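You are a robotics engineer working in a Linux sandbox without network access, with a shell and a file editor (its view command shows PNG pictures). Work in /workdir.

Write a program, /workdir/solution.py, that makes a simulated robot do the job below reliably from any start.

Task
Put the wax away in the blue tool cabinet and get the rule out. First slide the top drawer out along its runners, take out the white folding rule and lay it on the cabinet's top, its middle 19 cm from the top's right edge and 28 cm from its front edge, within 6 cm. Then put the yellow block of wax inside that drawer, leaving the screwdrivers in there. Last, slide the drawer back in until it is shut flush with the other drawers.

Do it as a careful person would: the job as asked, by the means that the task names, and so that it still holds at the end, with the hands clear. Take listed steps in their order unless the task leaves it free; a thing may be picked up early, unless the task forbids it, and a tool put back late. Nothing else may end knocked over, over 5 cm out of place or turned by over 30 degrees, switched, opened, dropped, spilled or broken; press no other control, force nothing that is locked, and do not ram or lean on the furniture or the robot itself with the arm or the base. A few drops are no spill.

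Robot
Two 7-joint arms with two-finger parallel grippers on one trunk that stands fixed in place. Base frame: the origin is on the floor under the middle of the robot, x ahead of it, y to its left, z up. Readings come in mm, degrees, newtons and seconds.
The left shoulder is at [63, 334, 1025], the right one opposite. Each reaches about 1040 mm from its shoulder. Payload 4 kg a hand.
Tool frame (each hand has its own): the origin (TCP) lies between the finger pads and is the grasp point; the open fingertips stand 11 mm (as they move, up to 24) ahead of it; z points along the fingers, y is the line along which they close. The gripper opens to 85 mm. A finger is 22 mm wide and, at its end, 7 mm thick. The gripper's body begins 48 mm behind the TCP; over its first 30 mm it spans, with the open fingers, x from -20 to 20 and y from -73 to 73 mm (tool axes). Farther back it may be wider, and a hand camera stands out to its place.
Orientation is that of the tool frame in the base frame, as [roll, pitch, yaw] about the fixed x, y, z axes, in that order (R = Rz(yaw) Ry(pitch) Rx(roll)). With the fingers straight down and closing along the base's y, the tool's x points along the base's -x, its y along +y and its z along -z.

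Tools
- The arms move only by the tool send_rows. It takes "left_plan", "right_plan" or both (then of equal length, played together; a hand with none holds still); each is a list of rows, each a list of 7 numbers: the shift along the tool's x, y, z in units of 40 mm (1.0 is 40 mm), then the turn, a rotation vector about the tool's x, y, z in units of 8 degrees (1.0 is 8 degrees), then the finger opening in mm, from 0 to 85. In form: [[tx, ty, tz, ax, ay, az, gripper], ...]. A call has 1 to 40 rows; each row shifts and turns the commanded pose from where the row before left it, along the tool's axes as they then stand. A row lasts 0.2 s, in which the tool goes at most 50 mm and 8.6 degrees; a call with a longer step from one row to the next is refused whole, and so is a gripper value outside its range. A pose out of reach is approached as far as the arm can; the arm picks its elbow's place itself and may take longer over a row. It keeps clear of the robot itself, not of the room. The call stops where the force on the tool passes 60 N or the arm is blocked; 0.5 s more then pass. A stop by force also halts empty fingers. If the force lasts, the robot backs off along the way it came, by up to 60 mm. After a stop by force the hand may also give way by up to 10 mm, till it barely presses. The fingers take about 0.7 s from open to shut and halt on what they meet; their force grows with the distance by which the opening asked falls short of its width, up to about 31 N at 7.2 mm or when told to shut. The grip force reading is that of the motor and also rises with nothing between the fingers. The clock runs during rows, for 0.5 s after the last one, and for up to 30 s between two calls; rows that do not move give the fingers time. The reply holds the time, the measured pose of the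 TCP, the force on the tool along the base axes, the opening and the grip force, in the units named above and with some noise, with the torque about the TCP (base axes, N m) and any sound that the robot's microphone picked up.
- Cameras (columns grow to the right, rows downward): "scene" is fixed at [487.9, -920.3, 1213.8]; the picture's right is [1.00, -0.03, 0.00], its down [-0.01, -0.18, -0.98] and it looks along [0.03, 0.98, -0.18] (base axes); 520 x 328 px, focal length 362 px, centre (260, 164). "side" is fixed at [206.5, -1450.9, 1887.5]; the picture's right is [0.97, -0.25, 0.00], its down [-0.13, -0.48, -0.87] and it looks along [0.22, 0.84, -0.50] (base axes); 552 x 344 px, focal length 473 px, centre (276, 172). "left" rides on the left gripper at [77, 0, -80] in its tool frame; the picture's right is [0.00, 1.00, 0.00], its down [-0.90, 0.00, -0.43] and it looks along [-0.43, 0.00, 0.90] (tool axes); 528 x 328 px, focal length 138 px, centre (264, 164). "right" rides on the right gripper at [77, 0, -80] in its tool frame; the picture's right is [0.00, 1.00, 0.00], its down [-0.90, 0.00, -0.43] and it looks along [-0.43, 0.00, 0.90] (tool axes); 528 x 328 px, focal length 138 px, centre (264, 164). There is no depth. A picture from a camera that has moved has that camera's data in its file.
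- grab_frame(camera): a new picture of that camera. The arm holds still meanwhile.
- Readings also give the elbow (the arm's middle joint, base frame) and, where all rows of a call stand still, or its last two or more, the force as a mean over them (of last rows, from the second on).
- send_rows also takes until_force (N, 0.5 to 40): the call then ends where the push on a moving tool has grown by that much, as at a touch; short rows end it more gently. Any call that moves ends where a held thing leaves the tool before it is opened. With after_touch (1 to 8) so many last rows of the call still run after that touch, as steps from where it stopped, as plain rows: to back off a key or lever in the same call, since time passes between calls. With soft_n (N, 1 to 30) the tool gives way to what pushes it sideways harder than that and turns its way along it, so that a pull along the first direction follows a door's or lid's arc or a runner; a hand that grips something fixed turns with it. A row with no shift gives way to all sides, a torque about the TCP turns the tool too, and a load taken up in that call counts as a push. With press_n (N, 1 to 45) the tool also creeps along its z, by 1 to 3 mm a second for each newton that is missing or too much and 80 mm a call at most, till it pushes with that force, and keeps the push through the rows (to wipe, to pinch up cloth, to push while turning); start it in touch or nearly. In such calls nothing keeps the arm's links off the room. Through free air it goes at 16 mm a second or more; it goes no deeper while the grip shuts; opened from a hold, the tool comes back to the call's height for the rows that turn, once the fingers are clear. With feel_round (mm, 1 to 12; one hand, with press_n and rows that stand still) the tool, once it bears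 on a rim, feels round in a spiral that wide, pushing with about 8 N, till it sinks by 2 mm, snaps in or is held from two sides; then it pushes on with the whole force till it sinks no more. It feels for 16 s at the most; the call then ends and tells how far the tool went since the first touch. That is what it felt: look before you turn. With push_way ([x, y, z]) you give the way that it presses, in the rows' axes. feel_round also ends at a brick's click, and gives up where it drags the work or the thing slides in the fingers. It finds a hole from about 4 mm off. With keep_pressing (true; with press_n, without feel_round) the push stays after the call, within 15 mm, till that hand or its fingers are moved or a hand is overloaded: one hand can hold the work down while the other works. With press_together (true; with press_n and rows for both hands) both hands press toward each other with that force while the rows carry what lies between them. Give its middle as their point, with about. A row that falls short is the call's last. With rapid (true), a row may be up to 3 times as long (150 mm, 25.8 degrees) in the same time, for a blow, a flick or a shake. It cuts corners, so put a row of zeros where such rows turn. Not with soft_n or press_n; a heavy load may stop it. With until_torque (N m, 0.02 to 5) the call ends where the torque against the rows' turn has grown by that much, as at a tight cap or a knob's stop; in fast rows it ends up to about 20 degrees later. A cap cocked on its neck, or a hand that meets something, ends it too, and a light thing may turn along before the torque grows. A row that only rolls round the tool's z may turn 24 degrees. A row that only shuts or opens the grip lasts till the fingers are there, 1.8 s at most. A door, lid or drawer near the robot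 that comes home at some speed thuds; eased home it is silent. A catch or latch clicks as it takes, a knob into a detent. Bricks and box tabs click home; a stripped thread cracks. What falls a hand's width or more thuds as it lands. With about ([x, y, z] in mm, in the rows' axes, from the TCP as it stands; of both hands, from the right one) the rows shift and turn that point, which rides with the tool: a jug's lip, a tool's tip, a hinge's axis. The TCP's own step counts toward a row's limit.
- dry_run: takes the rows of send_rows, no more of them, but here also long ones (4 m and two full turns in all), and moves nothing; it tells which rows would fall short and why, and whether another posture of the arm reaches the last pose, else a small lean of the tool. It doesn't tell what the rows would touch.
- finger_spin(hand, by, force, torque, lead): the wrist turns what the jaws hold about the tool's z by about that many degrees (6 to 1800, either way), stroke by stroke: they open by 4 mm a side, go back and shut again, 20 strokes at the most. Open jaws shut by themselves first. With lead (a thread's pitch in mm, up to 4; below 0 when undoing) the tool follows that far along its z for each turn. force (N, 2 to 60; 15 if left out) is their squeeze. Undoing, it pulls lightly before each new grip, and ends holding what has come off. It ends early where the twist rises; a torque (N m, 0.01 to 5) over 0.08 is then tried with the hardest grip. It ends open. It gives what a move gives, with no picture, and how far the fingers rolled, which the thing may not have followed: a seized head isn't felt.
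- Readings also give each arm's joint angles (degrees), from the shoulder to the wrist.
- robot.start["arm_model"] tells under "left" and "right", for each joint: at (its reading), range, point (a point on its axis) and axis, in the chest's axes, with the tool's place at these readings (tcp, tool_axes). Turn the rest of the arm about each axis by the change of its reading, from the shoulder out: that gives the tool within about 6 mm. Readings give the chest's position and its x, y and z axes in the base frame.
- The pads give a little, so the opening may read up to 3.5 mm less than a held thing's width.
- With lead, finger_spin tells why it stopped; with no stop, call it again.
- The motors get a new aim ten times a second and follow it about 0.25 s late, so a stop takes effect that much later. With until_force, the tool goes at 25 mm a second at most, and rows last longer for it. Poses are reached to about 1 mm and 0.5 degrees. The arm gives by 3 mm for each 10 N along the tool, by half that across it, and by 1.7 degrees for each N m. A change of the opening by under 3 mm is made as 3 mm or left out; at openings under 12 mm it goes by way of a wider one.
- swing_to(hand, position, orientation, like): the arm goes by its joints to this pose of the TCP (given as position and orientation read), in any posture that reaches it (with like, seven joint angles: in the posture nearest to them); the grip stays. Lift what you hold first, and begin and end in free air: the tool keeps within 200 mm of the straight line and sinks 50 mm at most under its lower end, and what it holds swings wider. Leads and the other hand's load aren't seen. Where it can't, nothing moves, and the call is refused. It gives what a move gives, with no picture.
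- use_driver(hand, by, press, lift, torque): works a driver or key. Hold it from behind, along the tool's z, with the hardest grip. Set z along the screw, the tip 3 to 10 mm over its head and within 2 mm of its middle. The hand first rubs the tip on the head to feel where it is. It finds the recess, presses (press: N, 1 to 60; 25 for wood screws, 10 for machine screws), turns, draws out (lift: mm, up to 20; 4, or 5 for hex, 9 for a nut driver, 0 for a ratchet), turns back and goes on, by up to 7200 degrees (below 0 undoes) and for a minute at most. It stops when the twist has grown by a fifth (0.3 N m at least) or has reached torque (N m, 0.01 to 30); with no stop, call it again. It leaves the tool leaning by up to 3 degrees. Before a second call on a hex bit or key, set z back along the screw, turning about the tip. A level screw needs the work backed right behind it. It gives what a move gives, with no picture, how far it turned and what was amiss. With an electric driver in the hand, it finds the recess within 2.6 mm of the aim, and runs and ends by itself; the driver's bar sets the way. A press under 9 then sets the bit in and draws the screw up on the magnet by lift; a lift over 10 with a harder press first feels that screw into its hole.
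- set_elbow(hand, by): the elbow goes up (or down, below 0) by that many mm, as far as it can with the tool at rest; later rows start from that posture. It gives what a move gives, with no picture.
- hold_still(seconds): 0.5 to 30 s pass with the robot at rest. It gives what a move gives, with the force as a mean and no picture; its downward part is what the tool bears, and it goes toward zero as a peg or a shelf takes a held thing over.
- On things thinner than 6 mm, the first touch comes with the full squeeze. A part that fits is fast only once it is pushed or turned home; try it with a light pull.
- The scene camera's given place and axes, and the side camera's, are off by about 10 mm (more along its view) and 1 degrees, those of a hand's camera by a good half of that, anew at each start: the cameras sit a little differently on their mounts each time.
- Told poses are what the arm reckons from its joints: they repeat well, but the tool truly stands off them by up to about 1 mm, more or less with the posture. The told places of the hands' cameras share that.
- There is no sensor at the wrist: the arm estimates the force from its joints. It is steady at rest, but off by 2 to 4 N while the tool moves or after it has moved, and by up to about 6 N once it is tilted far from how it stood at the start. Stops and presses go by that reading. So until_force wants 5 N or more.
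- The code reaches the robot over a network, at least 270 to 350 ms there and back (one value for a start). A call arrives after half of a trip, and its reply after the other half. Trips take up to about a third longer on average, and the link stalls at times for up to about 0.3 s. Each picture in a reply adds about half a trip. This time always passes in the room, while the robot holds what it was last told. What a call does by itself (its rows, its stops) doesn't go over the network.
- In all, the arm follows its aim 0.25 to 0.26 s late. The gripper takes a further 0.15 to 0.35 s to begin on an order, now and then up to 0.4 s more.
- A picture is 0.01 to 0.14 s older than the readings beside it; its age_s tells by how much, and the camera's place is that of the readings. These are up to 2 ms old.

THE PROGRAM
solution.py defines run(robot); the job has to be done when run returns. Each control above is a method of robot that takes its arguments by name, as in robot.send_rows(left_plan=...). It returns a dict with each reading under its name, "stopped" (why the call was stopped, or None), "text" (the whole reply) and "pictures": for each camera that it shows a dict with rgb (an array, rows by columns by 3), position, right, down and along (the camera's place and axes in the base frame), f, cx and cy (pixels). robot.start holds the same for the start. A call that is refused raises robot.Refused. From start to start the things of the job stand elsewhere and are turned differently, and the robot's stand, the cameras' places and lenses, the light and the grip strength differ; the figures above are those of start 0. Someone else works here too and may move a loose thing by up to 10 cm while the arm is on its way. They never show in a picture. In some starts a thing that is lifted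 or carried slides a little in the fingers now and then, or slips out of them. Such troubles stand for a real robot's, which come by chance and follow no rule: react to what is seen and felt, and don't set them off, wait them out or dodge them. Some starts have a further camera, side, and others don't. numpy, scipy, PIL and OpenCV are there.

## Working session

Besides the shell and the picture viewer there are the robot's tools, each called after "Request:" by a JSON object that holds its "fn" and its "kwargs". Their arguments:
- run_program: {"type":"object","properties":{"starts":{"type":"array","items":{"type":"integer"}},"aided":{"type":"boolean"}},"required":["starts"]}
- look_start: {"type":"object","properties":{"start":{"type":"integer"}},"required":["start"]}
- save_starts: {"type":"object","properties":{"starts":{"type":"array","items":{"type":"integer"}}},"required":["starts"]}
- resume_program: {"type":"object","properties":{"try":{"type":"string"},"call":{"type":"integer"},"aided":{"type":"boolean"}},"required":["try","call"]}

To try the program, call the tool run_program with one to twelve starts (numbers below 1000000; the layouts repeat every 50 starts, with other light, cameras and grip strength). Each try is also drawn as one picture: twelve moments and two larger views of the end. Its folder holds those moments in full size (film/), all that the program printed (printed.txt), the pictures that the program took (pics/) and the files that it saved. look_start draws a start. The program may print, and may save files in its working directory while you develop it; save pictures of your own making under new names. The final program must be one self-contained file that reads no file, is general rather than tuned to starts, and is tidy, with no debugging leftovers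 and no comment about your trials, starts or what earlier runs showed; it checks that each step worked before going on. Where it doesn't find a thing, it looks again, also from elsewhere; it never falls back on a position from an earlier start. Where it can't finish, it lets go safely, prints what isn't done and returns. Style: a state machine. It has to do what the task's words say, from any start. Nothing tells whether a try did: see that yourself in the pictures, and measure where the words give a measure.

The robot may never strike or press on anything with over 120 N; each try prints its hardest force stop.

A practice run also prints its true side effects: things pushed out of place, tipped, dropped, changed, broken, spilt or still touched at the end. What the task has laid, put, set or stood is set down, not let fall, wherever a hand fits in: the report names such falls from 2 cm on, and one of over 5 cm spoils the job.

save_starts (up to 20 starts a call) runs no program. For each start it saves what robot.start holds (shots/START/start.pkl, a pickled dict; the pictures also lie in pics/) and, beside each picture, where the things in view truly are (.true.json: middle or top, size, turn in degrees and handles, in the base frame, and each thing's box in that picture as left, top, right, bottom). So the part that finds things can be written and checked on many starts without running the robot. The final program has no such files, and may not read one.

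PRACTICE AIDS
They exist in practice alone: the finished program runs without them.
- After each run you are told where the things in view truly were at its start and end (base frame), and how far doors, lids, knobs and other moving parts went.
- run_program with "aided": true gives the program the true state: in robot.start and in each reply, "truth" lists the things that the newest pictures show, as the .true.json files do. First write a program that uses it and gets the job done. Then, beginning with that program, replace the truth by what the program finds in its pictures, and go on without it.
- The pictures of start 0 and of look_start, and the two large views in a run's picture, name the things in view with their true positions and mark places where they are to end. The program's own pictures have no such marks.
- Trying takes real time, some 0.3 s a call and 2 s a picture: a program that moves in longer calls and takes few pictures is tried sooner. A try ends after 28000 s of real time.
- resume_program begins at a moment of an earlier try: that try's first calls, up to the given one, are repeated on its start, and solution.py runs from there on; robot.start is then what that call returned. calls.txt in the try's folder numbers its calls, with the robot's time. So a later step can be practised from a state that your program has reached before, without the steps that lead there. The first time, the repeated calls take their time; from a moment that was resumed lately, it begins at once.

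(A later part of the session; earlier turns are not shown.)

```bash
cd /workdir && sed -n 420,850p solution.py
```

```text
        """Bend the wrist the other way, up in the air near that pose."""
        bearing, roll = self.model.to_polar(near)[[0, 5]]
        poses = [self.model.from_polar([bearing, distance, height, 0, lean, roll])
                 for distance, height, lean in ((545, 1120, -53), (570, 1100, -70))]
        before, after = poses if self.joints[5] > 0 else poses[::-1]
        self.travel(before)
        self.raise_elbow()
        self.swing(after)

    def park(self):
        """Move out of the other arm's way, and untwist the shoulder there."""
        roll = 90 if self.model.side * self.joints[6] < 0 else -90
        pose = self.model.from_polar([self.model.side * PARK_BEARING, PARK_DISTANCE, PARK_Z, 0, 0, roll])
        if max(gap(self.pose, pose)) > 5:
            arc = self.model.arc(self.pose, self.joints, pose)
            path = [shift(z=np.clip(PARK_Z - p[2, 3], 0, 25 * k)) @ p for k, p in enumerate(arc, 1)]
            if self.model.follow(self.joints, path) is None:
                path = [self.model.forward(joints)[0]
                        for joints in np.linspace(self.joints, self.model.posture(pose), 30)[1:]]
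            self.run(path)
            if abs(self.joints[2]) > 45:
                self.swing(pose)

    def grip(self, opening, **options):
        self.opening = opening
        self.send([self.pose] * 2, **options)

    def view(self, screens):
        """A new picture from the hand's camera."""
        reply = self.robot.grab_frame(camera=self.hand)
        return View(reply["pictures"][self.hand], self.mount, self.fingers() + screens)

    def fingers(self):
        return [Box(self.pose @ box.pose, box.size + 8)
                for box in gripper_boxes(round(np.clip(self.width, 0, WIDE_OPEN)))]


# ---------------------------------------------------------------------------- seeing

def level_grid(xs, ys, z):
    """Points at one height; the first index runs along x, the second along y."""
    return np.stack(np.meshgrid(xs, ys, [z], indexing="ij"), axis=-1)[:, :, 0]


def mount_pose(error):
    """A camera's true pose seen from its told one, from three shifts and three turns."""
    return shift(*error[:3]) @ turn(error[3:], 1)


class View:
    """A picture with its camera, and with what may stand in its way."""

    def __init__(self, picture, mount=np.eye(4), screens=()):
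        rgb = picture["rgb"].astype(np.float32)
        lit = rgb[(rgb.min(axis=2) > 20) & (rgb.max(axis=2) < 245)]
        if len(lit):
            cast = np.median(lit / lit[:, 1:2], axis=0)
            rgb = np.minimum(rgb / cast, 250 / cast.max())  # What is overexposed stays white.
        self.red, self.green, self.blue = np.ascontiguousarray(np.moveaxis(rgb, 2, 0))
        self.blueness = (self.blue - self.red) / (self.blue + self.red + 20)
        self.told = shift(*picture["position"])
        self.told[:3, :3] = np.column_stack([picture[key] for key in ("right", "down", "along")])
        self.mount, self.screens = mount, list(screens)
        self.focal = picture["f"]
        self.centre = np.array([picture["cx"], picture["cy"]]) - 0.5

    @property
    def eye(self):
        return (self.told @ self.mount)[:3, 3]

    def project(self, points):
        local = apply(inverse(self.told @ self.mount), points)
        return self.centre + self.focal * local[..., :2] / np.maximum(local[..., 2:], 1e-3)

    def on_level(self, pixels, z):
        """Where the pixels' rays come down to a height."""
        flat = (np.asarray(pixels, float) - self.centre) / self.focal
        rays = np.insert(flat, 2, 1.0, axis=-1) @ (self.told @ self.mount)[:3, :3].T
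        return self.eye + rays * (z - self.eye[2]) / np.minimum(rays[..., 2:], -1e-3)

    def slant(self, points):
        """How far the sight lines run sideways for each unit that they come down."""
        offsets = self.eye - points
        return np.linalg.norm(offsets[..., :2], axis=-1) / offsets[..., 2]

    def sees(self, points):
        pixels = self.project(points)
        seen = np.all((pixels > 1) & (pixels < np.array(self.red.shape[::-1]) - 2), axis=-1)
        for screen in self.screens:
            seen &= ~screen.hides(self.eye, points)
        return seen

    def sample(self, image, points):
        pixels = self.project(points)
        return ndimage.map_coordinates(np.asarray(image, np.float32),
                                       [pixels[..., 1], pixels[..., 0]], order=1)


def spot_cabinet(views):
    """The cabinet's rough frame, where a blue rim of its size runs round a dark mat; or None."""
    cell = 10.0
    grid = level_grid(np.arange(-300, 1700, cell), np.arange(-1400, 1400, cell), RIM_Z)
    rim_votes, mat_votes, voters = np.zeros((3, *grid.shape[:2]), np.float32)
    for view in views:
        seen = view.sees(grid)
        blue = view.sample(ndimage.maximum_filter(view.blueness, 3), grid) > 0.24
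        dark = view.sample(view.green, grid) < np.percentile(view.green, 55)
        rim_votes += seen * np.where(ndimage.binary_dilation(blue), 1.0, -0.5)
        mat_votes += seen * np.where(dark & ~blue, 1.0, -1.0)
        voters += seen
    offsets = level_grid(*[np.arange(-42, 43) * cell] * 2, 0)
    best = (0.5, None)
    for yaw in np.arange(-90, 90, 2.0):
        inset = np.min((TOP_DEPTH / 2, TOP_WIDTH / 2)
                       - np.abs(apply(turn(Z, -yaw), offsets)[..., :2]), axis=-1)
        score = sum(cv2.filter2D(votes / np.maximum(voters, 1), -1, np.float32(part / part.sum()),
                                 borderType=cv2.BORDER_CONSTANT)
                    for votes, part in ((rim_votes, (inset > 0) & (inset <= RIM_WIDTH)),
                                        (mat_votes, (inset > 20) & (inset < 90))))
        if score.max() > best[0]:
            middle = grid.reshape(-1, 3)[score.argmax()]
            facing = yaw if middle @ turn(Z, yaw)[:3, 0] > 0 else yaw + 180
            best = (score.max(), shift(*middle[:2]) @ turn(Z, facing) @ shift(-TOP_DEPTH / 2))
    return best[1]


def trace_rim(view, frame, reach):
    """Pixels on the middle of the blue rim, and for each the side of the top that it is on."""
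    halves = (np.array([TOP_DEPTH, TOP_WIDTH, 0]) - RIM_WIDTH) / 2
    middle = np.array([TOP_DEPTH / 2, 0, RIM_SEEN_Z])
    eye = apply(inverse(frame), view.eye) - middle
    across = np.arange(-reach, reach + 0.5)
    pixels, sides = [np.empty((0, 2))], [np.empty((0, 3))]
    for outward in (X, -X, Y, -Y):
        along = np.cross(Z, outward)
        half_across, half_along = abs(halves @ outward), abs(halves @ along)
        if eye @ outward > half_across:
            continue  # From outside the rim merges with the blue wall below it.
        stations = (middle + half_across * outward
                    + np.arange(reach - half_along, half_along - reach, 10)[:, None] * along)
        points = apply(frame, stations[:, None] + across[:, None] * outward)
        profile = view.sample(view.blueness, points)
        peak = profile.max(axis=1, keepdims=True)
        band = np.clip(profile - 0.35 * peak, 0, 0.3 * np.abs(peak))
        good = (view.sees(points).all(axis=1) & (peak[:, 0] > 0.2)
                & (band[:, [0, -1]].max(axis=1) <= 0))
        found = (band[good] @ across) / band[good].sum(axis=1)
        pixels.append(view.project(apply(frame, stations[good] + found[:, None] * outward)))
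        sides.append(np.tile(outward, (good.sum(), 1)))
    return np.vstack(pixels), np.vstack(sides)


def measure_cabinet(views, frame):
    """Fit the cabinet's frame and the mounts of the hands' cameras to the rim in their views.

    Returns the frame and each hand's mount, or None if the rim doesn't bear them out.
    """
    halves = (np.array([TOP_DEPTH, TOP_WIDTH, 0]) - RIM_WIDTH) / 2
    every_view = [view for hand in views for view in views[hand]]
    spread = np.r_[1e3, 1e3, 1e2, np.tile((5, 5, 10, 0.6, 0.6, 0.6), len(views))]

    def adopt(guess):
        mounts = {hand: mount_pose(error) for hand, error in zip(views, guess[3:].reshape(-1, 6))}
        for hand in views:
            for view in views[hand]:
                view.mount = mounts[hand]
        return frame @ shift(*guess[:2]) @ turn(Z, guess[2]), mounts

    def misses(guess, traces):
        to_middle = inverse(adopt(guess)[0] @ shift(TOP_DEPTH / 2))
        return np.concatenate([
            np.sum(apply(to_middle, view.on_level(pixels, RIM_SEEN_Z)) * sides, axis=1)
            - np.abs(sides @ halves) for view, (pixels, sides) in zip(every_view, traces)])

    guess = np.zeros(len(spread))
    for reach in (45, 28, 22):
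        traces = [trace_rim(view, adopt(guess)[0], reach) for view in every_view]
        sides = np.vstack([sides for _, sides in traces])
        if min(np.sum(sides @ outward > 0.5) for outward in (X, -X, Y, -Y)) < 8:
            return None
        guess = optimize.least_squares(lambda g: np.r_[misses(g, traces) / 1.5, g / spread],
                                       guess, loss="soft_l1", x_scale=spread.clip(0, 5)).x
    return adopt(guess) if np.median(np.abs(misses(guess, traces))) < 2.0 else None


def measure_opening(view, frame, expected):
    """How far the drawer stands out, from the edge between its rail and its panel; or None."""
    xs = np.arange(-400.0, 60.0)
    eye = apply(inverse(frame), view.eye)
    ys = np.clip(eye[1], -150, 150) + np.arange(-120, 121, 8)
    grid = apply(frame, level_grid(xs, ys, PANEL_TOP_Z))
    seen = view.sees(grid)
    blue = np.clip(view.sample(view.blueness, grid) / 0.25, 0, 1)
    profile = np.where(seen.sum(axis=1) > 4, (blue * seen).sum(axis=1) / (seen.sum(axis=1) + 1e-9), 0.5)
    edges = np.arange(24, len(xs) - 12)
    rise = np.array([profile[k:k + 12].mean() - profile[k - 24:k].mean() for k in edges])
    openings = PANEL_FRONT_X - xs[edges]
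    best = np.argmax(rise - np.abs(openings - expected) / 200 - 5 * (rise < 0.6))
    return openings[best] if rise[best] >= 0.6 else None


def whiteness(view):
    return np.minimum(view.red, view.blue)


def yellowness(view):
    return np.maximum(np.minimum(view.red, 1.25 * view.green) - 1.1 * view.blue
                      - 2 * np.maximum(view.red - 1.5 * view.green, 0), 0)


@dataclass(frozen=True)
class Kind:
    """A kind of thing: what makes it stand out, and its length, width and height as it may lie."""
    name: str
    colour: object
    faintest: float
    sizes: tuple
    shaded_sides: bool


RULE = Kind("rule", whiteness, 75, ((235, 17, 34), (235, 34, 17)), shaded_sides=True)
WAX = Kind("wax", yellowness, 35, ((60, 32, 22), (60, 22, 32), (32, 22, 60)), shaded_sides=False)


class Floor:
    """A level place that things lie on, with a map of the clutter on it."""
    CELL, BORDER = 5.0, 30

    def __init__(self, frame, xs, width, z, clutter_height):
        self.area = Box.spanning(xs, (-width / 2, width / 2), (0, 2 * z), frame)
        self.z, self.clutter_top = z, z + clutter_height
        corner = frame @ shift(xs[0] + 12, 12 - width / 2)
        self.cells = apply(corner, level_grid(
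            *[np.arange(0, side - 24, self.CELL) for side in self.area.size[:2]], z))
        self.to_corner = inverse(corner)
        self.taken = np.zeros(self.cells.shape[:2], bool)
        self.slant = np.full(self.taken.shape, np.inf)
        self.free_radius = None

    def stands_out(self, view):
        """Which cells show something else than the bare floor."""
        raise NotImplementedError

    def update(self, view, things):
        """Take over what the view shows well enough; the given things are no clutter."""
        slant = view.slant(self.cells)
        seen, taken = view.sees(self.cells), self.stands_out(view)
        for thing in things:
            seen &= ~Box(thing.pose, thing.size + 30).hides(view.eye, self.cells)
            self.taken &= thing.distance(self.cells) > 20
        better = seen & (slant < np.maximum(self.slant, 0.7))
        self.slant[better] = slant[better]
        self.taken = np.where(better, taken, self.taken & (taken | ~seen | (slant > 1.2)))
        filled = ndimage.binary_fill_holes(
            ndimage.binary_closing(np.pad(self.taken, self.BORDER), np.ones((15, 15))))
        self.free_radius = None
        if filled.any():
            self.free_radius = self.CELL * (ndimage.distance_transform_edt(~filled)
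                                            - ndimage.distance_transform_edt(filled) - 1)

    def distance(self, points):
        """Signed distance of each point from the clutter."""
        if self.free_radius is None:
            return np.full(len(points), np.inf)
        cells = apply(self.to_corner, points)[:, :2] / self.CELL + self.BORDER
        return np.maximum(points[:, 2] - self.clutter_top,
                          ndimage.map_coordinates(self.free_radius, cells.T, order=1, mode="nearest"))


class Mat(Floor):
    def __init__(self, frame):
        super().__init__(frame, (RIM_WIDTH, TOP_DEPTH - RIM_WIDTH), TOP_WIDTH - 2 * RIM_WIDTH,
                         MAT_Z, clutter_height=80)

    def stands_out(self, view):
        shade, blueness = view.sample(view.green, self.cells), view.sample(view.blueness, self.cells)
        seen = view.sees(self.cells)
        ground = ndimage.grey_opening(ndimage.uniform_filter(np.where(seen, shade, 255), 3), 25)
        ground = np.minimum(ground, 1.5 * np.median(shade[seen])) if seen.any() else ground
        odd = (shade > 1.7 * ground + 12) | (np.abs(blueness) > 0.2)
        return ndimage.binary_opening(odd & seen, np.ones((2, 2)))


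class Tray(Floor):
    def __init__(self, frame, opening):
        super().__init__(frame, (TRAY_FRONT_X - opening, TRAY_BACK_X - opening), TRAY_WIDTH,
                         TRAY_Z, clutter_height=36)

    def stands_out(self, view):
        """The tools' handles are as dark as the tray, so their coloured parts stand for them."""
        warm = (view.sample(view.blueness, self.cells) < -0.16) & view.sees(self.cells)
        return ndimage.binary_dilation(ndimage.binary_opening(warm, np.ones((2, 2))))


@dataclass
class Thing(Box):
    """A thing as it was seen: x runs along its length and z up."""
    floor: Floor
    match: float = 0.0
    seen_from: float = np.inf

    def outweighs(self, other):
        """Whether this is a closer sight of the same thing that tells otherwise how it lies."""
        return (self.seen_from < other.seen_from - 20 and not np.array_equal(self.size, other.size)
                and np.linalg.norm(self.middle - other.middle) < 25)


def silhouette(view, box):
    """The part of the picture in which the box would show, and how much of the box that is."""
    mask = np.zeros(view.red.shape, np.uint8)
    hull = cv2.convexHull(np.float32(view.project(box.corners()).clip(-3e3, 3e3)))
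    cv2.fillConvexPoly(mask, np.int32(hull * 16), 1, shift=4)
    mask[rows, columns] = view.sees(view.on_level(np.c_[columns, rows], box.middle[2]))
    return mask > 0, mask.sum() / max(cv2.contourArea(hull), 1.0)


def still_shows(view, kind, thing):
    """Whether the kind's colour still stands out just where the thing's top was seen."""
    colour, top = kind.colour(view), thing.pose @ shift(z=thing.size[2] / 2)
    (inside, share), (wider, _) = [silhouette(view, Box(top, np.r_[thing.size[:2] + border, 1]))
                                   for border in (0, 60)]
    return share > 0.3 and inside.sum() > 200 and np.percentile(colour[inside], 30) > max(
        kind.faintest, 1.5 * np.percentile(colour[wider], 30))


def fit_thing(view, blob, size, floor, lit):
    """Lay a box of this size on the floor so that its top, down by lit, fits the blob's outline."""
    z = floor.z + size[2] - lit / 2
    pixels = np.argwhere(blob)[:, ::-1]
    spots = view.on_level(pixels, z)[:, :2]
    (x, y), sides, yaw = cv2.minAreaRect(np.float32(spots))
    angles = np.radians(cv2.minAreaRect(np.float32(pixels))[2] + np.add.outer(
        (0, 90, 180, 270), (-30, -15, -5, 0, 5, 15, 30, 45)).ravel())
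    ways = np.array([np.cos(angles), np.sin(angles)])
    extent = (pixels @ ways).max(axis=0) + 0.3
    beyond = pixels[(pixels @ ways).argmax(axis=0), None] + 3 * np.array([X, -X, Y, -Y])[:, :2]
    in_the_open = view.sees(view.on_level(beyond, z)).all(axis=1)

    def placed(guess):
        return Box(shift(*guess[:2], z) @ turn(Z, guess[2]), np.array([*size[:2], lit]))

    def misses(guess):
        over = (view.project(placed(guess).corners()) @ ways).max(axis=0) - extent
        return np.where(in_the_open | (over < 0), over, 0.01 * over)

    yaw += 90 * (sides[1] > sides[0])
    fits = [optimize.least_squares(misses, (x, y, first), loss="soft_l1", max_nfev=30)
            for first in ([yaw] if max(sides) > 2 * min(sides) else [yaw, yaw + 60, yaw + 120])]
    box = placed(min(fits, key=lambda fit: fit.cost).x)
    mask, share = silhouette(view, box)
    fringe = np.ones((3, 3), np.uint8)
    astray = ((blob > cv2.dilate(np.uint8(mask), fringe)).sum()
              + (mask > cv2.dilate(np.uint8(blob), fringe)).sum())
    match = 1 - (1.5 * astray + 0.5 * (mask ^ blob).sum()) / (mask | blob).sum()
    return Thing(box.pose @ shift(z=(lit - size[2]) / 2), np.array(size), floor,
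                 match - max(0.0, 0.7 - share), np.linalg.norm(view.eye - box.middle))


def blobs(view, colour, faintest, floor):
    """Patches of that colour that stand out on the floor, each with its width and length there."""
    pixels = np.moveaxis(np.indices(colour.shape)[::-1], 0, -1)
    spots = view.on_level(pixels, floor.z + 20)
    beyond = floor.area.distance(spots)
    near = beyond < OVERHANG + 15
    near[near] = view.sees(spots[near])
    shades = np.sort(colour[near & (beyond < 0)])
    if len(shades) < 200 or shades[-30] < faintest:
        return
    peak = shades[-30]
    glare = cv2.morphologyEx(np.where(near, colour, peak), cv2.MORPH_OPEN, np.ones((35, 35), np.uint8))
    for ground, level in [*itertools.product([np.median(shades)], (0.2, 0.35, 0.55, 0.8)),
                          *itertools.product([glare], (0.35, 0.6))]:
        mask = np.uint8(near & (colour > ground + np.maximum(level * (peak - ground), 15)))
        _, labels, stats, _ = cv2.connectedComponentsWithStats(
            cv2.morphologyEx(mask, cv2.MORPH_CLOSE, np.ones((3, 3), np.uint8)))
        for label in 1 + np.flatnonzero(stats[1:, cv2.CC_STAT_AREA] >= 30):
            blob = labels == label
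            if beyond[blob].max() < OVERHANG and np.percentile(colour[blob], 75) > faintest:
                blob = ndimage.binary_fill_holes(blob)
                yield blob, *sorted(cv2.minAreaRect(np.float32(spots[blob][:, :2]))[1])


def find_thing(view, kind, floors, last_seen):
    """The thing of that kind that the view shows on one of the floors, or None.

    Where the thing was last seen a fair match will do; elsewhere it takes a good one.
    """
    def credible(thing):
        familiar = last_seen is not None and np.linalg.norm(thing.middle - last_seen.middle) < 30
        return (thing.match > (0.65 if familiar else 0.73) and view.slant(thing.middle) < 2.3
                and thing.floor.area.distance(thing.middle) < RIM_WIDTH + 5)

    colour = cv2.GaussianBlur(kind.colour(view), (0, 0), 0.6)
    found = []
    for floor in floors:
        for blob, width, length in blobs(view, colour, kind.faintest, floor):
            for rank, size in enumerate(kind.sizes):
                if 0.45 * size[0] < length < size[0] + 90 and width < size[1] + 70:
                    for lit in (size[2], 2) if kind.shaded_sides else (size[2],):
                        found.append(fit_thing(view, blob, size, floor, lit))
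                        found[-1].match -= 0.1 * rank
    found = [thing for thing in found if credible(thing)]
    # What juts out over the top's edge would also pass for a thing in the drawer behind it.
    in_front = [thing for thing in found if not any(
        other.floor.z > thing.floor.z and other.hides(view.eye, thing.middle) for other in found)]
    return max(in_front, key=lambda thing: thing.match, default=None)


# ---------------------------------------------------------------------------- planning

class Cabinet:
    """Where the cabinet stands, how far its top drawer is out, and what is in the way."""

    def __init__(self, frame):
        self.frame = frame
        self.mat = Mat(frame)
        self.things = {}
        self.last_fall = self.mat.area.middle
        self.wanted_opening = DRAWN_OUT
        self.set_opening(0.0)

    def set_opening(self, opening):
        self.opening = opening
        self.tray = Tray(self.frame, opening)
        drawer = self.frame @ shift(-opening)
        half, top = TOP_WIDTH / 2, (TOP_UNDERSIDE_Z, RIM_Z)
        walls = [Box.spanning((PANEL_BACK_X, x), np.array(ys) / 2, (0, TRAY_TOP_Z), drawer) for x, ys in (
            (TRAY_FRONT_X, (-TRAY_WIDTH, TRAY_WIDTH)),
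            (TRAY_BACK_X, (-PANEL_WIDTH, -TRAY_WIDTH)), (TRAY_BACK_X, (TRAY_WIDTH, PANEL_WIDTH)))]
        rims = [Box.spanning(xs, ys, top, self.frame) for xs, ys in (
```

```bash
cd /workdir && sed -n 850,1220p solution.py
```

```text
        rims = [Box.spanning(xs, ys, top, self.frame) for xs, ys in (
            ((0, RIM_WIDTH), (-half, half)), ((TOP_DEPTH - RIM_WIDTH, TOP_DEPTH), (-half, half)),
            ((0, TOP_DEPTH), (-half, RIM_WIDTH - half)), ((0, TOP_DEPTH), (half - RIM_WIDTH, half)))]
        # The lid ends below the mat, so that fingertips may come down to it.
        lid = Box.spanning((0, TOP_DEPTH), (-half, half), (TOP_UNDERSIDE_Z, MAT_Z - AMPLE_ROOM), self.frame)
        self.parts = self.drawer_front(opening) + walls + rims + [lid]

    def follow_hand(self, pose, shut_pose):
        """Take the opening from a hand that leads the drawer."""
        self.set_opening(max(0.0, (shut_pose - pose)[:3, 3] @ self.frame[:3, 0]))

    def drawer_front(self, opening):
        """The rail and the panel at that opening."""
        return [Box.spanning(xs, (-width / 2, width / 2), (0, PANEL_TOP_Z), self.frame @ shift(-opening))
                for xs, width in (((RAIL_FRONT_X, PANEL_FRONT_X), RAIL_LENGTH),
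                                  ((PANEL_FRONT_X, PANEL_BACK_X), PANEL_WIDTH))]

    def widest_opening(self, shoulders):
        """How far toward the wanted opening the drawer can come without meeting the arms' bases."""
        bases = np.array(shoulders) * (1, 1, 0) + RAIL_Z * Z
        for opening in np.arange(self.wanted_opening):
            rail, panel = self.drawer_front(opening + 1)
            if rail.distance(bases).min() < ARM_RADIUS or panel.distance(bases).min() < ARM_FOOT_RADIUS:
                return opening
        return self.wanted_opening

    def slide(self, inward, leftward=0.0):
        """A shift along the cabinet's axes."""
        return shift(*self.frame[:3, :2] @ (inward, leftward))

    def local(self, points):
        return apply(inverse(self.frame), points)

    def way_up(self, pose, outline):
        """Poses from this one up to above the rim.

        Out of the drawer, the way keeps the outline away from the panel and from the top's edge.
        """
        x, _, z = self.local(apply(pose, outline)).T
        in_drawer = z.min() < MAT_Z - 20 and self.local(pose[:3, 3])[0] > PANEL_BACK_X - self.opening
        way, inward = [pose], 0.0
        for lift in np.arange(WAY_STEP, max(HOVER_Z - z.min(), LAST_STRETCH) + WAY_STEP, WAY_STEP):
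            low = max(face - self.opening - x[z + lift < top + WAY_STEP].min(initial=1e3)
                      for face, top in ((PANEL_BACK_X, PANEL_TOP_Z), (TRAY_FRONT_X, TRAY_TOP_Z)))
            high = -x[(z + lift > TOP_UNDERSIDE_Z - WAY_STEP)
                      & (z + lift < RIM_Z + WAY_STEP)].max(initial=-1e3)
            if in_drawer:
                room = min((high - low) / 2, AMPLE_ROOM)
                inward = min(max(inward, low + room), high - room)
            way.append(shift(z=lift) @ self.slide(inward) @ pose)
        return way

    def observe(self, view, kinds):
        """Note what the view shows, and return the things of these kinds that are in it."""
        for part in self.parts:
            # Only a part's top counts as a screen, so that a thing at its foot is seen whole.
            depth = min(part.size[2], 40)
            view.screens.append(Box(part.pose @ shift(z=(part.size[2] - depth) / 2),
                                    np.array([*part.size[:2] + 8, depth + 4])))
        floors = [floor for floor in (self.mat, self.tray) if view.eye[2] > floor.z + 60]
        found = {}
        for kind in kinds:
            known = self.things.get(kind)
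            if thing := find_thing(view, kind, floors, known):
                found[kind] = known if known and known.outweighs(thing) else thing
            elif known and still_shows(view, kind, known):
                found[kind] = known
        self.things.update(found)
        for floor in floors:
            floor.update(view, self.things.values())
        return found

    def in_place(self, kind):
        thing = self.things[kind]
        if kind is WAX:
            return thing.floor.z == TRAY_Z
        miss = np.linalg.norm(self.local(thing.middle)[:2] - RULE_GOAL)
        return thing.floor.z == MAT_Z and miss < GOAL_TOLERANCE

    def drag_to_the_open(self, thing):
        """A short shift that brings the thing nearer to where a hand has the most room."""
        x = TOP_DEPTH / 2 if thing.floor.z == MAT_Z else (TRAY_FRONT_X - self.opening) / 2
        way = ((x, 0) - self.local(thing.middle)[:2]) * (1, 0.4)
        return self.slide(*way * min(1.0, DRAG_LENGTH / np.linalg.norm(way)))

    def places(self, kind, thing):
        """Costs and poses for setting the thing down where it belongs, well clear of others.

        Wax that has tumbled is set on an edge, from which it rolls back onto its broad face.
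        """
        size = thing.size
        if kind is RULE:
            floor = self.mat
            spots = [(np.hypot(*offset) / 2, RULE_GOAL + offset)
                     for offset in ((0, 0), (-22, 0), (22, 0), (0, -22), (0, 22))]
        else:
            floor, middle = self.tray, (TRAY_FRONT_X - self.opening) / 2
            spots = [(abs(x) / 10 + abs(y + 100) / 40, (middle + x, y))
                     for x in (0, 12, 24, 36) for y in (-190, -100, -10)]
        others = [floor] + [thing for other, thing in self.things.items() if other is not kind]
        footprint = Box(np.eye(4), size * (1, 1, 0.01)).surface(20)
        roll_costs = {0: 0}
        if kind is WAX and size[2] > size[1]:
            back = np.copysign(RIGHTING_ROLL, (thing.middle - self.last_fall) @ thing.pose[:3, 1])
            roll_costs = {back: 0, -back: 60, 0: 200}
        places = []
        for (cost, spot), yaw, roll in itertools.product(spots, range(0, 360, 15), roll_costs):
            height = apply(turn(X, roll), CUBE * size)[:, 2].max()
            pose = self.frame @ shift(*spot, floor.z + height) @ turn(Z, yaw) @ turn(X, roll)
            room = clearance(apply(pose, footprint), others)
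            places.append((cost + roll_costs[roll] + max(0, 130 - room) / 6 + 3 * max(0, 30 - room), pose))
        return places


@dataclass
class Grip:
    """A way to hold a thing: the tool's pose relative to it, as it is taken and once it is held.

    With a width of 0 the shut fingers only bear on the thing.
    """
    cost: float
    taken: np.ndarray
    held: np.ndarray
    width: int
    opening: int

    def outline(self, size):
        """Points on the hand and on the held thing, in the tool frame."""
        if not self.width:
            return hand_outline(self.opening)
        return np.vstack([hand_outline(self.opening), Box(inverse(self.held), size).surface()])


@functools.lru_cache(maxsize=None)
def grips(size):
    """Every way to take a box of this size off a floor.

    In a narrow place the hand may come tilted or skewed; the box squares up with it as it shuts.
    """
    thing, found = Box(np.eye(4), np.array(size)), []
    stances = [(WIDE_MARGIN, 0, 0), *itertools.product([NARROW_MARGIN], SIDE_TILTS, SKEWS)]
    for yaw, lean, offset, lift, (margin, tilt, skew) in itertools.product(
            (0, 90, 180, 270), range(-40, 41, 10), (0, -25, 25, -50, 50), (0, 8), stances):
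        length, width = size[:2] if yaw % 180 == 0 else size[1::-1]
        span = round((width + FINGER_WIDTH * abs(np.sin(np.radians(skew)))) / np.cos(np.radians(skew)))
        if span > WIDE_OPEN - NARROW_MARGIN or abs(offset) > length / 4:
            continue
        opening = min(span + margin, WIDE_OPEN)
        attitude, stance = turn(Y, lean) @ FINGERS_DOWN @ shift(z=-12), turn(Z, skew) @ turn(X, tilt)
        shut_tips, open_tips = [
            apply(stance @ attitude, CUBE * (FINGER_WIDTH, apart + rim, 0) + fingertip_reach(apart) * Z)[:, 2]
            for apart, rim in ((width, 0), (opening, 16))]
        height = 4 + lift - min(shut_tips.min(), open_tips.min())
        depth = size[2] - height - max(shut_tips[side * CUBE[:, 1] > 0].min() for side in (-1, 1))
        pads = turn(Z, yaw) @ shift(offset, 0, height - size[2] / 2)
        outline = hand_outline(opening)
        body = apply(pads @ attitude, outline[outline[:, 2] < PALM_Z])
        if depth > 8 and thing.distance(body).min() > 10 and body[:, 2].min() > 32 - size[2] / 2:
            cost = (max(-lean / 10, lean / 2) + 1.5 * abs(tilt) + abs(skew) + abs(offset) / 2 + 4 * lift
                    + (span + WIDE_MARGIN - opening) / 2)
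            found.append(Grip(cost, pads @ stance @ attitude, pads @ attitude, width, opening))
    return found


def touches(size):
    """Every way to set the shut fingers on top of a box of this size."""
    found = []
    for yaw, lean, tilt, offset in itertools.product(
            (0, 90, 180, 270), range(-45, 46, 15), range(-50, 51, 10), (0, -0.25, 0.25)):
        attitude = turn(Z, yaw) @ turn(X, tilt) @ turn(Y, lean) @ FINGERS_DOWN
        points = apply(attitude, hand_outline(0))
        lowest = points[points[:, 2] < points[:, 2].min() + 2.5].mean(axis=0)
        pose = shift(*(offset * size[0], 0, size[2] / 2) - lowest) @ attitude
        found.append(Grip((abs(lean) + abs(tilt)) / 2 + 60 * abs(offset), pose, pose, 0, 0))
    return found


@dataclass
class Reach:
    """An arm's way to a thing or a place: poses from the work up to free air."""
    cost: float
    planner: object
    grip: Grip
    way: list


class Planner:
    """Lays out one arm's moves about the cabinet while the other arm is parked."""

    def __init__(self, cabinet, arm, other_arm):
        self.cabinet, self.arm, self.other_arm = cabinet, arm, other_arm
        self.other_bulk = other_arm.model.parked_bulk()

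    def crowding(self, points, handled=None):
        """A cost that grows as the points near anything but the handled thing."""
        cabinet = self.cabinet
        solid = clearance(points, cabinet.parts + self.other_bulk)
        loose = clearance(points, [cabinet.mat, cabinet.tray]
                          + [thing for kind, thing in cabinet.things.items() if kind is not handled])
        if solid < LEAST_ROOM:
            return BLOCKED
        return 30 * max(0, AMPLE_ROOM - solid) / (solid + 2) + 2 * max(0, AMPLE_ROOM - loose)

    def reach(self, cost, grip, pose, kind, size):
        """Work out how the hand gets to this pose and away; None if it can't."""
        model = self.arm.model
        hand = hand_outline(grip.opening)
        heights = apply(pose, hand)[:, 2]
        if heights[hand[:, 2] < PALM_Z].min() < heights.min() + 20:
            return None
        crowding = self.crowding(apply(pose, hand), kind)
        if crowding < BLOCKED:
            cost += model.strain(model.posture(pose))
        if cost + crowding >= BLOCKED:
            return None
        outline = grip.outline(size)
        way = self.cabinet.way_up(pose, outline)
        cost += model.strain(model.posture(way[-1]))
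        if cost < BLOCKED:
            # The thing itself may begin or end its way right beside a wall or the rim.
            slim = grip.outline(size - 12)
            passage = self.crowding(np.vstack([apply(way[1], hand_outline(grip.opening))]
                                              + [apply(each, slim) for each in way[3::2]]), kind)
            cost += max(passage, crowding) + crowding / 4
        return Reach(cost, self, grip, way) if cost < BLOCKED else None

    def route(self, pose, joints, waypoints, outline, step=40.0):
        """A path over the clutter to the first waypoint from which the arm can go on; or None."""
        model = self.arm.model
        arc = model.arc(pose, joints, waypoints[0], step)
        onward = through(waypoints[0], waypoints[1:], 50)
        from_ends = np.minimum(np.arange(len(arc)) + 1, np.arange(len(arc))[::-1])
        paths = []
        for hump, slope in ((0, 0), (30, 1), (60, 1), (60, 0.4), (110, 1), (110, 0.4)):
            path = [shift(z=min(hump, slope * step * k)) @ p for k, p in zip(from_ends, arc)]
            costs = [self.crowding(apply(p, outline)) for p in path]
            if max(costs) < BLOCKED:
                paths.append((sum(costs) + hump / 10, path))
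        return next((path for _, path in sorted(paths, key=first)
                     if model.follow(joints, path + onward) is not None), None)

    def plan_placing(self, pose, joints, grip, kind, size, places):
        """The easiest reach for setting the held thing down, and the path to it; or None."""
        model = self.arm.model
        roll = model.to_polar(pose)[5]
        grip = replace(grip, opening=grip.width + RELEASE_MARGIN)
        options = []
        for tilt in SIDE_TILTS if kind is WAX else (0,):
            tilting = turn(np.cross(grip.held[:3, 1], Z), tilt)
            tilting = shift(z=-size[2] / 2 - apply(tilting, CUBE * size)[:, 2].min()) @ tilting
            for cost, place in places:
                tool = place @ tilting @ grip.held
                jaws_level = abs(place[2] @ grip.held[:, 1]) < 0.5
                if jaws_level and model.within_span(tool):
                    cost += 1.5 * abs(tilt) + abs(model.to_polar(tool)[5] - roll) / 25
                    options.append((cost, grip, tool, kind, size))
        for reach in itertools.islice(cheapest_first(options, self.reach), 4):
            path = self.route(pose, joints, [reach.way[-1], reach.way[0]], grip.outline(size), CARRY_STEP)
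            if path:
                return reach, path
        return None


def first(pair):
    return pair[0]


def distrust(pose, tried):
    """A cost for each pose like this one that has been tried before."""
    return 25 * sum(max(gap(pose, other)) < 15 for other in tried)


def cheapest_first(options, work_out):
    """Work the options out in the order of their first cost, and yield them by their full cost."""
    ready = []
    for option in sorted(options, key=first):
        while ready and ready[0].cost <= option[0] + 2:
            yield ready.pop(0)
        if reach := work_out(*option):
            ready = sorted(ready + [reach], key=lambda each: each.cost)
    yield from ready


def plan_taking(planners, kind, thing, places, tried):
    """The easiest reach for taking the thing such that it can be set down; or None.

    Grasps like those that have failed are tried last.
    """
    def work_out(cost, planner, grip):
        pose = thing.pose @ grip.taken
        return planner.reach(cost + distrust(pose, tried), grip, pose, kind, thing.size)

    options = [(grip.cost, planner, grip) for grip in grips(tuple(thing.size)) for planner in planners]
    best_cost, best = BLOCKED, None
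    for count, taking in enumerate(cheapest_first(options, work_out)):
        if best and (count > 16 + (best_cost - taking.cost) / 4 or taking.cost + 5 > best_cost):
            break
        hover, planner = taking.way[-1], taking.planner
        placing = planner.plan_placing(hover, planner.arm.model.posture(hover), taking.grip,
                                       kind, thing.size, places)
        if placing and taking.cost + placing[0].cost < best_cost:
            best_cost, best = taking.cost + placing[0].cost, taking
    return best


def plan_dragging(planners, kind, thing, drag, tried):
    """The easiest reach for bearing on the thing such that it can be dragged; or None."""
    def work_out(cost, planner, touch):
        pose = thing.pose @ touch.taken
        end = planner.reach(0, touch, drag @ pose, kind, thing.size)
        return end and planner.reach(cost + end.cost + distrust(pose, tried), touch, pose, kind, thing.size)

    options = [(touch.cost, planner, touch) for touch in touches(thing.size) for planner in planners]
    return next(cheapest_first(options, work_out), None)


def plan_rail_grip(planners, cabinet, tried):
    """The arm and the pose for pinching the shut drawer's rail from the front; or None."""
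    options, outline = [], hand_outline(RAIL_OPENING)
    for planner, y, yaw, roll in itertools.product(
            planners, range(-240, 241, 40), range(-50, 51, 10), (90, -90)):
        model = planner.arm.model
        pose = (cabinet.frame @ shift(RAIL_FRONT_X - 2, y, RAIL_Z)
                @ turn(Y, 10) @ turn(Z, yaw) @ turn(Y, 90) @ turn(Z, roll))
        pulled = cabinet.slide(-AJAR - 45) @ pose
        postures = [model.posture(pose), model.posture(pulled)]
        slack = min(map(model.slack, postures))
        if slack > 4 and apply(pulled, -WRIST_LENGTH * Z)[0] > 50:
            twist = max(abs(joints[4]) for joints in postures)
            rolling = abs(model.to_polar(pose)[5] - model.to_polar(planner.arm.pose)[5])
            room = min(clearance(apply(pose, outline[outline[:, 2] < -60]), cabinet.drawer_front(0)),
                       *(clearance(apply(each, outline), planner.other_bulk) for each in line(pose, pulled)))
            cost = twist / 5 + (abs(y) + rolling) / 100 - min(slack, 15) + max(0, AMPLE_ROOM - room)
            options.append((cost + distrust(pose, tried), (planner, pose)))
    return min(options, key=first, default=(None, None))[1]


def plan_stroke(planners, cabinet, attitudes, openings, tried):
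    """The arm and the pose for leading the drawer from above between two openings; or None.

    The attitudes, in the cabinet's frame, and the pose returned are those at the shut drawer.
    """
    options = []
    for planner, y, attitude in itertools.product(planners, range(-240, 241, 30), attitudes):
        model, pose = planner.arm.model, cabinet.frame @ shift(y=y) @ attitude
        cost = abs(y) / 40 + gap(planner.arm.pose, pose)[0] / 100 + distrust(pose, tried)
        for opening, height in itertools.product(openings, (0, 130)):
            end = shift(z=height) @ cabinet.slide(-opening) @ pose
            room = clearance(apply(end, hand_outline(WIDE_OPEN)), planner.other_bulk + [cabinet.mat])
            cost += model.strain(model.posture(end)) + max(0, 40 - room)
        if cost < BLOCKED:
            options.append((cost, (planner, pose)))
    return min(options, key=first, default=(None, None))[1]


# ---------------------------------------------------------------------------- the job

class State(Enum):
    """Each state is carried out by the Job's method of that name, which returns the next one."""
    SURVEY = auto()
    CRACK_DRAWER = auto()
    DRAW_OUT = auto()
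    TAKE_STOCK = auto()
    PICK_UP = auto()
    DRAG_FREE = auto()
    SET_DOWN = auto()
    SHUT_DRAWER = auto()
    RECOVER = auto()
    WITHDRAW = auto()
    END = auto()
```

```bash
cd /workdir && sed -n 1220,1610p solution.py
```

```text
@dataclass
class Load:
    """What is in the hand, and by how much it may have slid down in the fingers."""
    kind: Kind
    thing: Thing
    grip: Grip
    leeway: float = 0.0


def require(condition, otherwise):
    if not condition:
        raise Setback(otherwise)
    return condition


class Job:
    def __init__(self, robot):
        self.robot = robot
        self.arms = [Arm(robot, hand) for hand in HANDS]
        self.cabinet, self.view = None, None
        self.planners, self.planner = [], None
        self.wanted, self.load = None, None
        self.laid, self.tried = set(), []
        self.done = {RULE: False, WAX: False, "shut": False}
        self.setbacks = 0

    def run(self):
        state = State.SURVEY
        while state is not State.END and self.setbacks <= SETBACKS_ALLOWED + 2:
            try:
                state = getattr(self, state.name.lower())()
            except (Setback, self.robot.Refused) as setback:
                print(f"{state.name}: {setback}")
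                self.setbacks += 1
                state = State.RECOVER if self.setbacks < SETBACKS_ALLOWED else State.WITHDRAW
        complaints = {RULE: "the rule isn't in its place on the top",
                      WAX: "the wax isn't in the drawer", "shut": "the drawer hasn't been shut"}
        undone = [complaints[step] for step, done in self.done.items() if not done]
        print("Not done: " + "; ".join(undone) + "." if undone else "The job is done.")

    # ------------------------------------------------------------------------ states

    def survey(self):
        """Find the cabinet, then measure it and the hands' cameras from above its top."""
        frame = None
        if not self.setbacks:
            frame = spot_cabinet([View(self.robot.start["pictures"][arm.hand], screens=arm.fingers())
                                  for arm in self.arms])
        for arm in self.arms:
            arm.park()
        if frame is None:
            frame = self.look_around()
        views = {}
        for arm, other_arm in zip(self.arms, self.arms[::-1]):
            other_arm.park()
            y = np.clip(apply(inverse(frame), arm.model.shoulder)[1], -130, 130)
            roll = np.sign(arm.model.to_polar(arm.pose)[5])
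            views[arm.hand] = []
            for spot, angle in (((130, y), 135), ((170, 0), 70), ((100, y / 2), 0)):
                arm.travel(arm.model.viewpoint(apply(frame, (*spot, SURVEY_Z)), roll * angle))
                arm.raise_elbow()
                views[arm.hand].append(arm.view(other_arm.model.parked_bulk()))
        frame, mounts = require(measure_cabinet(views, frame), "the cabinet's rim wasn't made out")
        self.cabinet = Cabinet(frame)
        for arm in self.arms:
            arm.mount = mounts[arm.hand]
            for view in views[arm.hand]:
                self.cabinet.observe(view, [WAX])
        self.planners = [Planner(self.cabinet, *pair) for pair in (self.arms, self.arms[::-1])]
        self.planner = self.planners[-1]
        return State.CRACK_DRAWER

    def crack_drawer(self):
        """Pinch the rail from the front and pull the drawer out from under the top."""
        cabinet = self.cabinet
        planner, shut_pose = require(plan_rail_grip(self.planners, cabinet, self.tried),
                                     "the rail is out of reach")
        self.tried.append(shut_pose)
        pinch = cabinet.slide(-cabinet.opening) @ shut_pose
        arm, before = self.use(planner), cabinet.slide(-60) @ pinch
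        arm.flip_wrist(before)
        arm.travel(shift(z=120) @ before)
        arm.opening = RAIL_OPENING
        arm.move(before, 16)
        arm.settle(before)
        arm.ease([pinch])
        arm.grip(0, soft_n=5)
        require(abs(arm.width - RAIL_HEIGHT) < 9, "the fingers have missed the rail")
        self.pull_to(AJAR, shut_pose)
        self.clear_hand()
        return State.DRAW_OUT

    def draw_out(self):
        """Clamp the rail and the panel from above, and draw the drawer out as far as there is room."""
        cabinet = self.cabinet
        widest = cabinet.widest_opening([arm.model.shoulder for arm in self.arms])
        attitudes = [shift((RAIL_FRONT_X + PANEL_BACK_X) / 2, 0, RAIL_Z + 3) @ turn(Z, yaw) @ FINGERS_DOWN
                     for yaw in (90, -90)]
        planner, shut_pose = require(
            plan_stroke(self.planners, cabinet, attitudes, (cabinet.opening, widest), self.tried),
            "the drawer's front is out of reach")
        self.tried.append(shut_pose)
        arm = self.use(planner)
        self.go([shift(z=140) @ cabinet.slide(-cabinet.opening) @ shut_pose], WIDE_OPEN)
        cabinet.set_opening(self.see_opening())
        require(cabinet.opening > AJAR / 2, "the drawer hasn't come out")
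        clamp = cabinet.slide(-cabinet.opening) @ shut_pose
        arm.run(through(arm.pose, [shift(z=120) @ clamp, shift(z=50) @ clamp], 20))
        arm.ease([clamp])
        arm.grip(0, soft_n=5)
        require(abs(arm.width - (PANEL_BACK_X - RAIL_FRONT_X)) < 10, "the fingers have missed the drawer")
        self.pull_to(widest, shut_pose)
        self.clear_hand()
        self.visit(*next(self.viewpoints(cabinet.tray)))
        return State.TAKE_STOCK

    def take_stock(self):
        """See where the rule and the wax are, and choose the first that isn't in its place."""
        cabinet, seen = self.cabinet, self.look()
        for kind, origin in ((RULE, TRAY_Z), (WAX, MAT_Z)):
            if self.done[kind] and kind not in seen and WAX not in self.laid:
                continue  # It will be looked at again before the drawer is shut.
            last_z = cabinet.things[kind].floor.z if kind in cabinet.things else origin
            floors = sorted((cabinet.mat, cabinet.tray), key=lambda floor: floor.z != last_z)
            viewpoints = itertools.chain(*zip(*map(self.viewpoints, floors)))
            self.done[kind] = False
            while kind not in seen:
                self.visit(*require(next(viewpoints, None), f"the {kind.name} is nowhere to be seen"))
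                seen.update(self.look())
            # A thing that has merely fallen into its place is set down anew while tries are left.
            fallen = kind not in self.laid and self.setbacks < SETBACKS_ALLOWED - 4
            if fallen or not cabinet.in_place(kind):
                self.wanted = kind
                return State.PICK_UP
            self.done[kind] = True
        return State.SHUT_DRAWER

    def pick_up(self):
        """Go down to the wanted thing, grip it and lift it."""
        cabinet, kind = self.cabinet, self.wanted
        thing = cabinet.things[kind]
        reach = plan_taking(self.planners, kind, thing, cabinet.places(kind, thing), self.tried)
        if reach is None:
            return State.DRAG_FREE
        reach = self.approach(reach, kind)
        arm, grip = self.planner.arm, reach.grip
        arm.ease(reach.way[LAST_STEPS::-1])
        self.laid.discard(kind)
        cabinet.things[kind].seen_from = np.inf
        arm.grip(0)
        excess = arm.width - grip.width
        require(-6 < excess < 6 + 25 * abs(arm.pose[2, 1]), f"the fingers have missed the {kind.name}")
        if excess > 4:
            grip = replace(grip, held=grip.taken)  # It hasn't squared up with the tilted fingers.
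        self.load = Load(kind, cabinet.things.pop(kind), grip)
        arm.ease(reach.way[1:])
        require(self.holding(), f"the {kind.name} has slipped out")
        self.tried.pop()
        return State.SET_DOWN

    def drag_free(self):
        """Bear lightly on a thing that has no room for the fingers, and slide it into the open."""
        cabinet, kind = self.cabinet, self.wanted
        drag = cabinet.drag_to_the_open(cabinet.things[kind])
        reach = plan_dragging(self.planners, kind, cabinet.things[kind], drag, self.tried)
        if reach is None:
            cabinet.wanted_opening = FULL_TRAVEL
            raise Setback(f"no hand can get at the {kind.name}")
        reach = self.approach(reach, kind)
        arm, before = self.planner.arm, cabinet.things[kind]
        require(arm.touch_down(reach.way), f"the fingers have missed the {kind.name}")
        arm.run([arm.pose] * 5 + line(arm.pose, drag @ arm.pose, 5),
                press_n=8, push_way=(-Z @ arm.pose[:3, :3]).tolist())
        self.clear_hand()
        after = self.look().get(kind)
        require(after and gap(after.pose, before.pose)[0] > 15, f"the {kind.name} hasn't come along")
        return State.TAKE_STOCK

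    def set_down(self):
        """Carry the load to its place, lower it till it bears, and let go."""
        cabinet, arm, load = self.cabinet, self.planner.arm, self.load
        arm.raise_elbow()
        plan = self.planner.plan_placing(arm.pose, arm.joints, load.grip, load.kind, load.thing.size,
                                         cabinet.places(load.kind, load.thing))
        if not plan:
            self.unload()
            raise Setback(f"the {load.kind.name} can't be brought to its place in this grip")
        reach, path = plan
        place = reach.way[0]
        arm.run(path)
        arm.ease(reach.way[LAST_STEPS:][::-1])
        require(self.holding(), f"the {load.kind.name} has slipped out")
        arm.touch_down(reach.way)
        require(self.holding(), f"the {load.kind.name} has slipped out")
        load.leeway += 16
        require(arm.pose[2, 3] - place[2, 3] < load.leeway, f"the {load.kind.name} bears too soon")
        dip = RELEASE_MARGIN / 2 * abs(place[2, 1])  # The lower finger of a tilted hand sinks as it opens.
        if dip > 1:
            arm.move(shift(z=dip) @ arm.pose)
        arm.grip(reach.grip.opening)
        floor = cabinet.mat if load.kind is RULE else cabinet.tray
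        cabinet.things[load.kind] = Thing(place @ inverse(load.grip.held), load.thing.size, floor)
        self.laid.add(load.kind)
        self.load = None
        arm.ease([pose for pose in reach.way if pose[2, 3] > arm.pose[2, 3]])
        arm.grip(WIDE_OPEN)
        return State.TAKE_STOCK

    def shut_drawer(self):
        """Push the rail with the shut fingers till the drawer is home, and see that it is flush."""
        cabinet = self.cabinet
        attitude = shift(RAIL_FRONT_X - FINGER_WIDTH / 2, 0, RAIL_Z + 8) @ turn(Z, 180) @ FINGERS_DOWN
        planner, home = require(
            plan_stroke(self.planners, cabinet, [attitude], (cabinet.opening + 20, 0), self.tried),
            "the drawer's front is out of reach")
        self.tried.append(home)
        arm, before = self.use(planner), cabinet.slide(-cabinet.opening - 20) @ home
        self.go([shift(z=120) @ before, before, home], 0)
        arm.ease([before])
        stopped = arm.send(line(arm.pose, cabinet.slide(-15) @ home, 10), until_force=22)
        stopped = stopped or arm.send(line(arm.pose, cabinet.slide(15) @ home, 1.5), until_force=16)
        cabinet.follow_hand(arm.pose, home)
        arm.move(cabinet.slide(-25) @ arm.pose, 10)
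        require(stopped and cabinet.opening < 6, "the drawer hasn't gone home")
        self.clear_hand()
        self.go([arm.model.viewpoint(apply(cabinet.frame, (-60, 0, 1080)), 0)], WIDE_OPEN)
        cabinet.set_opening(max(0.0, self.see_opening()))
        require(cabinet.opening < 8, "the drawer isn't flush")
        self.done["shut"] = True
        return State.WITHDRAW

    def recover(self):
        """Get the hand back into free air, and take the job up where it stands."""
        if self.cabinet is None:
            return State.SURVEY
        self.planner.arm.pause()
        self.clear_hand()
        widest = self.cabinet.widest_opening([arm.model.shoulder for arm in self.arms])
        if self.load:
            return State.SET_DOWN
        if self.done[RULE] and self.done[WAX]:
            return State.WITHDRAW if self.done["shut"] else State.SHUT_DRAWER
        if self.cabinet.opening <= AJAR / 2:
            return State.CRACK_DRAWER
        return State.DRAW_OUT if self.cabinet.opening < widest - 12 else State.TAKE_STOCK

    def withdraw(self):
        """Set down whatever is still held, and take the hands away."""
        if self.planner:
            if self.holding():
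                self.unload()
            self.clear_hand()
        for arm in self.arms:
            arm.park()
        return State.END

    # ------------------------------------------------------------------------ moving

    def use(self, planner):
        """Hand the work over to this planner's arm."""
        planner.other_arm.park()
        self.planner = planner
        return planner.arm

    def go(self, waypoints, opening):
        """Take the empty hand to the first waypoint, in a posture fit for the further ones."""
        arm = self.planner.arm
        arm.raise_elbow()
        path = self.planner.route(arm.pose, arm.joints, waypoints, hand_outline(opening))
        if not path:
            arm.park()
            path = self.planner.route(arm.pose, arm.joints, waypoints, hand_outline(opening))
        arm.opening = opening
        arm.run(require(path, f"the {arm.hand} arm finds no way"))
        arm.settle(waypoints[0])
        arm.raise_elbow()

    def visit(self, planner, pose):
        self.use(planner)
        self.go([pose], WIDE_OPEN)

    def approach(self, reach, kind):
        """Come close over the thing, looking twice on the way; returns the corrected reach."""
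        self.tried.append(reach.way[0])
        arm = self.use(reach.planner)
        self.go([reach.way[-1], reach.way[0]], WIDE_OPEN)
        reach = self.aim_again(reach, kind)
        arm.grip(reach.grip.opening)
        arm.ease(reach.way[LAST_STEPS:][::-1])
        return self.aim_again(reach, kind)

    def pull_to(self, opening, shut_pose):
        """Pull the gripped drawer along its runners, then creep up to the opening or to a touch."""
        cabinet, arm = self.cabinet, self.planner.arm
        width = arm.width
        try:
            arm.move(cabinet.slide(cabinet.opening - opening + 8) @ arm.pose, 12, soft_n=8)
            cabinet.follow_hand(arm.pose, shut_pose)
            arm.send(line(arm.pose, cabinet.slide(cabinet.opening - opening) @ arm.pose, 1.5), until_force=12)
        finally:
            cabinet.follow_hand(arm.pose, shut_pose)
        require(arm.width > width - 8, "the fingers have slipped off the drawer")

    def holding(self):
        return self.load is not None and self.planner.arm.width > 8

    def unload(self):
        """Lower the load onto whatever is below it, and let go."""
        arm = self.planner.arm
        arm.send(line(arm.pose, shift(z=TRAY_Z - arm.pose[2, 3]) @ arm.pose, 3), until_force=8)
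        arm.grip(self.load.grip.opening)
        self.load = None

    def clear_hand(self):
        """Let go of all but a load, and come up into free air by the roomiest way."""
        arm = self.planner.arm
        if self.load and not self.holding():
            opening, self.load = self.load.grip.opening, None
            self.cabinet.last_fall = arm.pose[:3, 3]
            arm.grip(opening)
        elif not self.load and arm.opening == 0 and arm.width > 3:
            arm.grip(min(round(arm.width) + 30, WIDE_OPEN))
        outline = self.load.grip.outline(self.load.thing.size) if self.load else hand_outline(arm.opening)
        if apply(arm.pose, outline)[:, 2].min() < HOVER_Z - 10:
            way = self.cabinet.way_up(arm.pose, outline)
            if arm.joints[5] < 0:
                way = [arm.pose, self.cabinet.slide(-45) @ arm.pose,
                       shift(z=130) @ self.cabinet.slide(-35) @ arm.pose]
            arm.ease(way[1:])
        if arm.joints[5] < 0:
            arm.flip_wrist(arm.pose)

    # ------------------------------------------------------------------------ looking

    def look_around(self):
        """Search for the cabinet with the room's camera and both hands' cameras."""
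        views = [View(self.robot.grab_frame(camera="scene")["pictures"]["scene"])]
        for arm in self.arms:
            for bearing in (15, -25):
                arm.travel(arm.model.from_polar([arm.model.side * bearing, 450, 1250, 0, -30, 0]))
                views.append(arm.view([]))
            arm.park()
        frame = spot_cabinet(views)
        require(frame is not None, "the cabinet is nowhere to be seen")
        return frame

    def look(self):
        """The things that the working hand's camera shows now."""
        self.view = self.planner.arm.view(self.planner.other_bulk)
        found = self.cabinet.observe(self.view, (RULE, WAX))
        return found

    def see_opening(self):
        opening = measure_opening(self.planner.arm.view([]), self.cabinet.frame, self.cabinet.opening)
        require(opening is not None, "the drawer's front isn't to be seen")
        return opening

    def viewpoints(self, floor):
        """Arms and poses for looking over a floor, beginning with the arm at work."""
        front = -self.cabinet.opening
        if floor.z == MAT_Z:
            stations = [((170, y, 1140), roll) for y, roll in ((-70, 0), (-170, 60), (120, -60))]
        else:  # From over the drawer's front the camera also sees under the top.
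            stations = [((front / 2 - 30, -70, 1100), 0), ((front, -150, 1050), 110), ((front, 90, 1050), -110)]
        for planner in sorted(self.planners, key=lambda each: each is not self.planner):
            for spot, roll in stations:
                yield planner, planner.arm.model.viewpoint(apply(self.cabinet.frame, spot), roll)

    def aim_again(self, reach, kind):
        """Look at the thing once more, and correct the reach for where it is now."""
        before = self.cabinet.things[kind]
        thing = self.look().get(kind)
        if thing is None and silhouette(self.view, before)[1] < 0.4:
            return reach  # From here its place is hidden.
        require(thing, f"the {kind.name} isn't seen where it was")
        if gap(thing.pose, before.pose)[1] > 90:
            thing.pose = thing.pose @ turn(Z, 180)
        pose = thing.pose @ reach.grip.taken
        distance, angle = gap(pose, reach.way[0])
        require(distance < 15 and angle < 10 and np.array_equal(before.size, thing.size),
                f"the {kind.name} lies elsewhere now")
        return require(self.planner.reach(0, reach.grip, pose, kind, thing.size),
                       f"there is no room at the {kind.name}")


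def run(robot):
    Job(robot).run()
```

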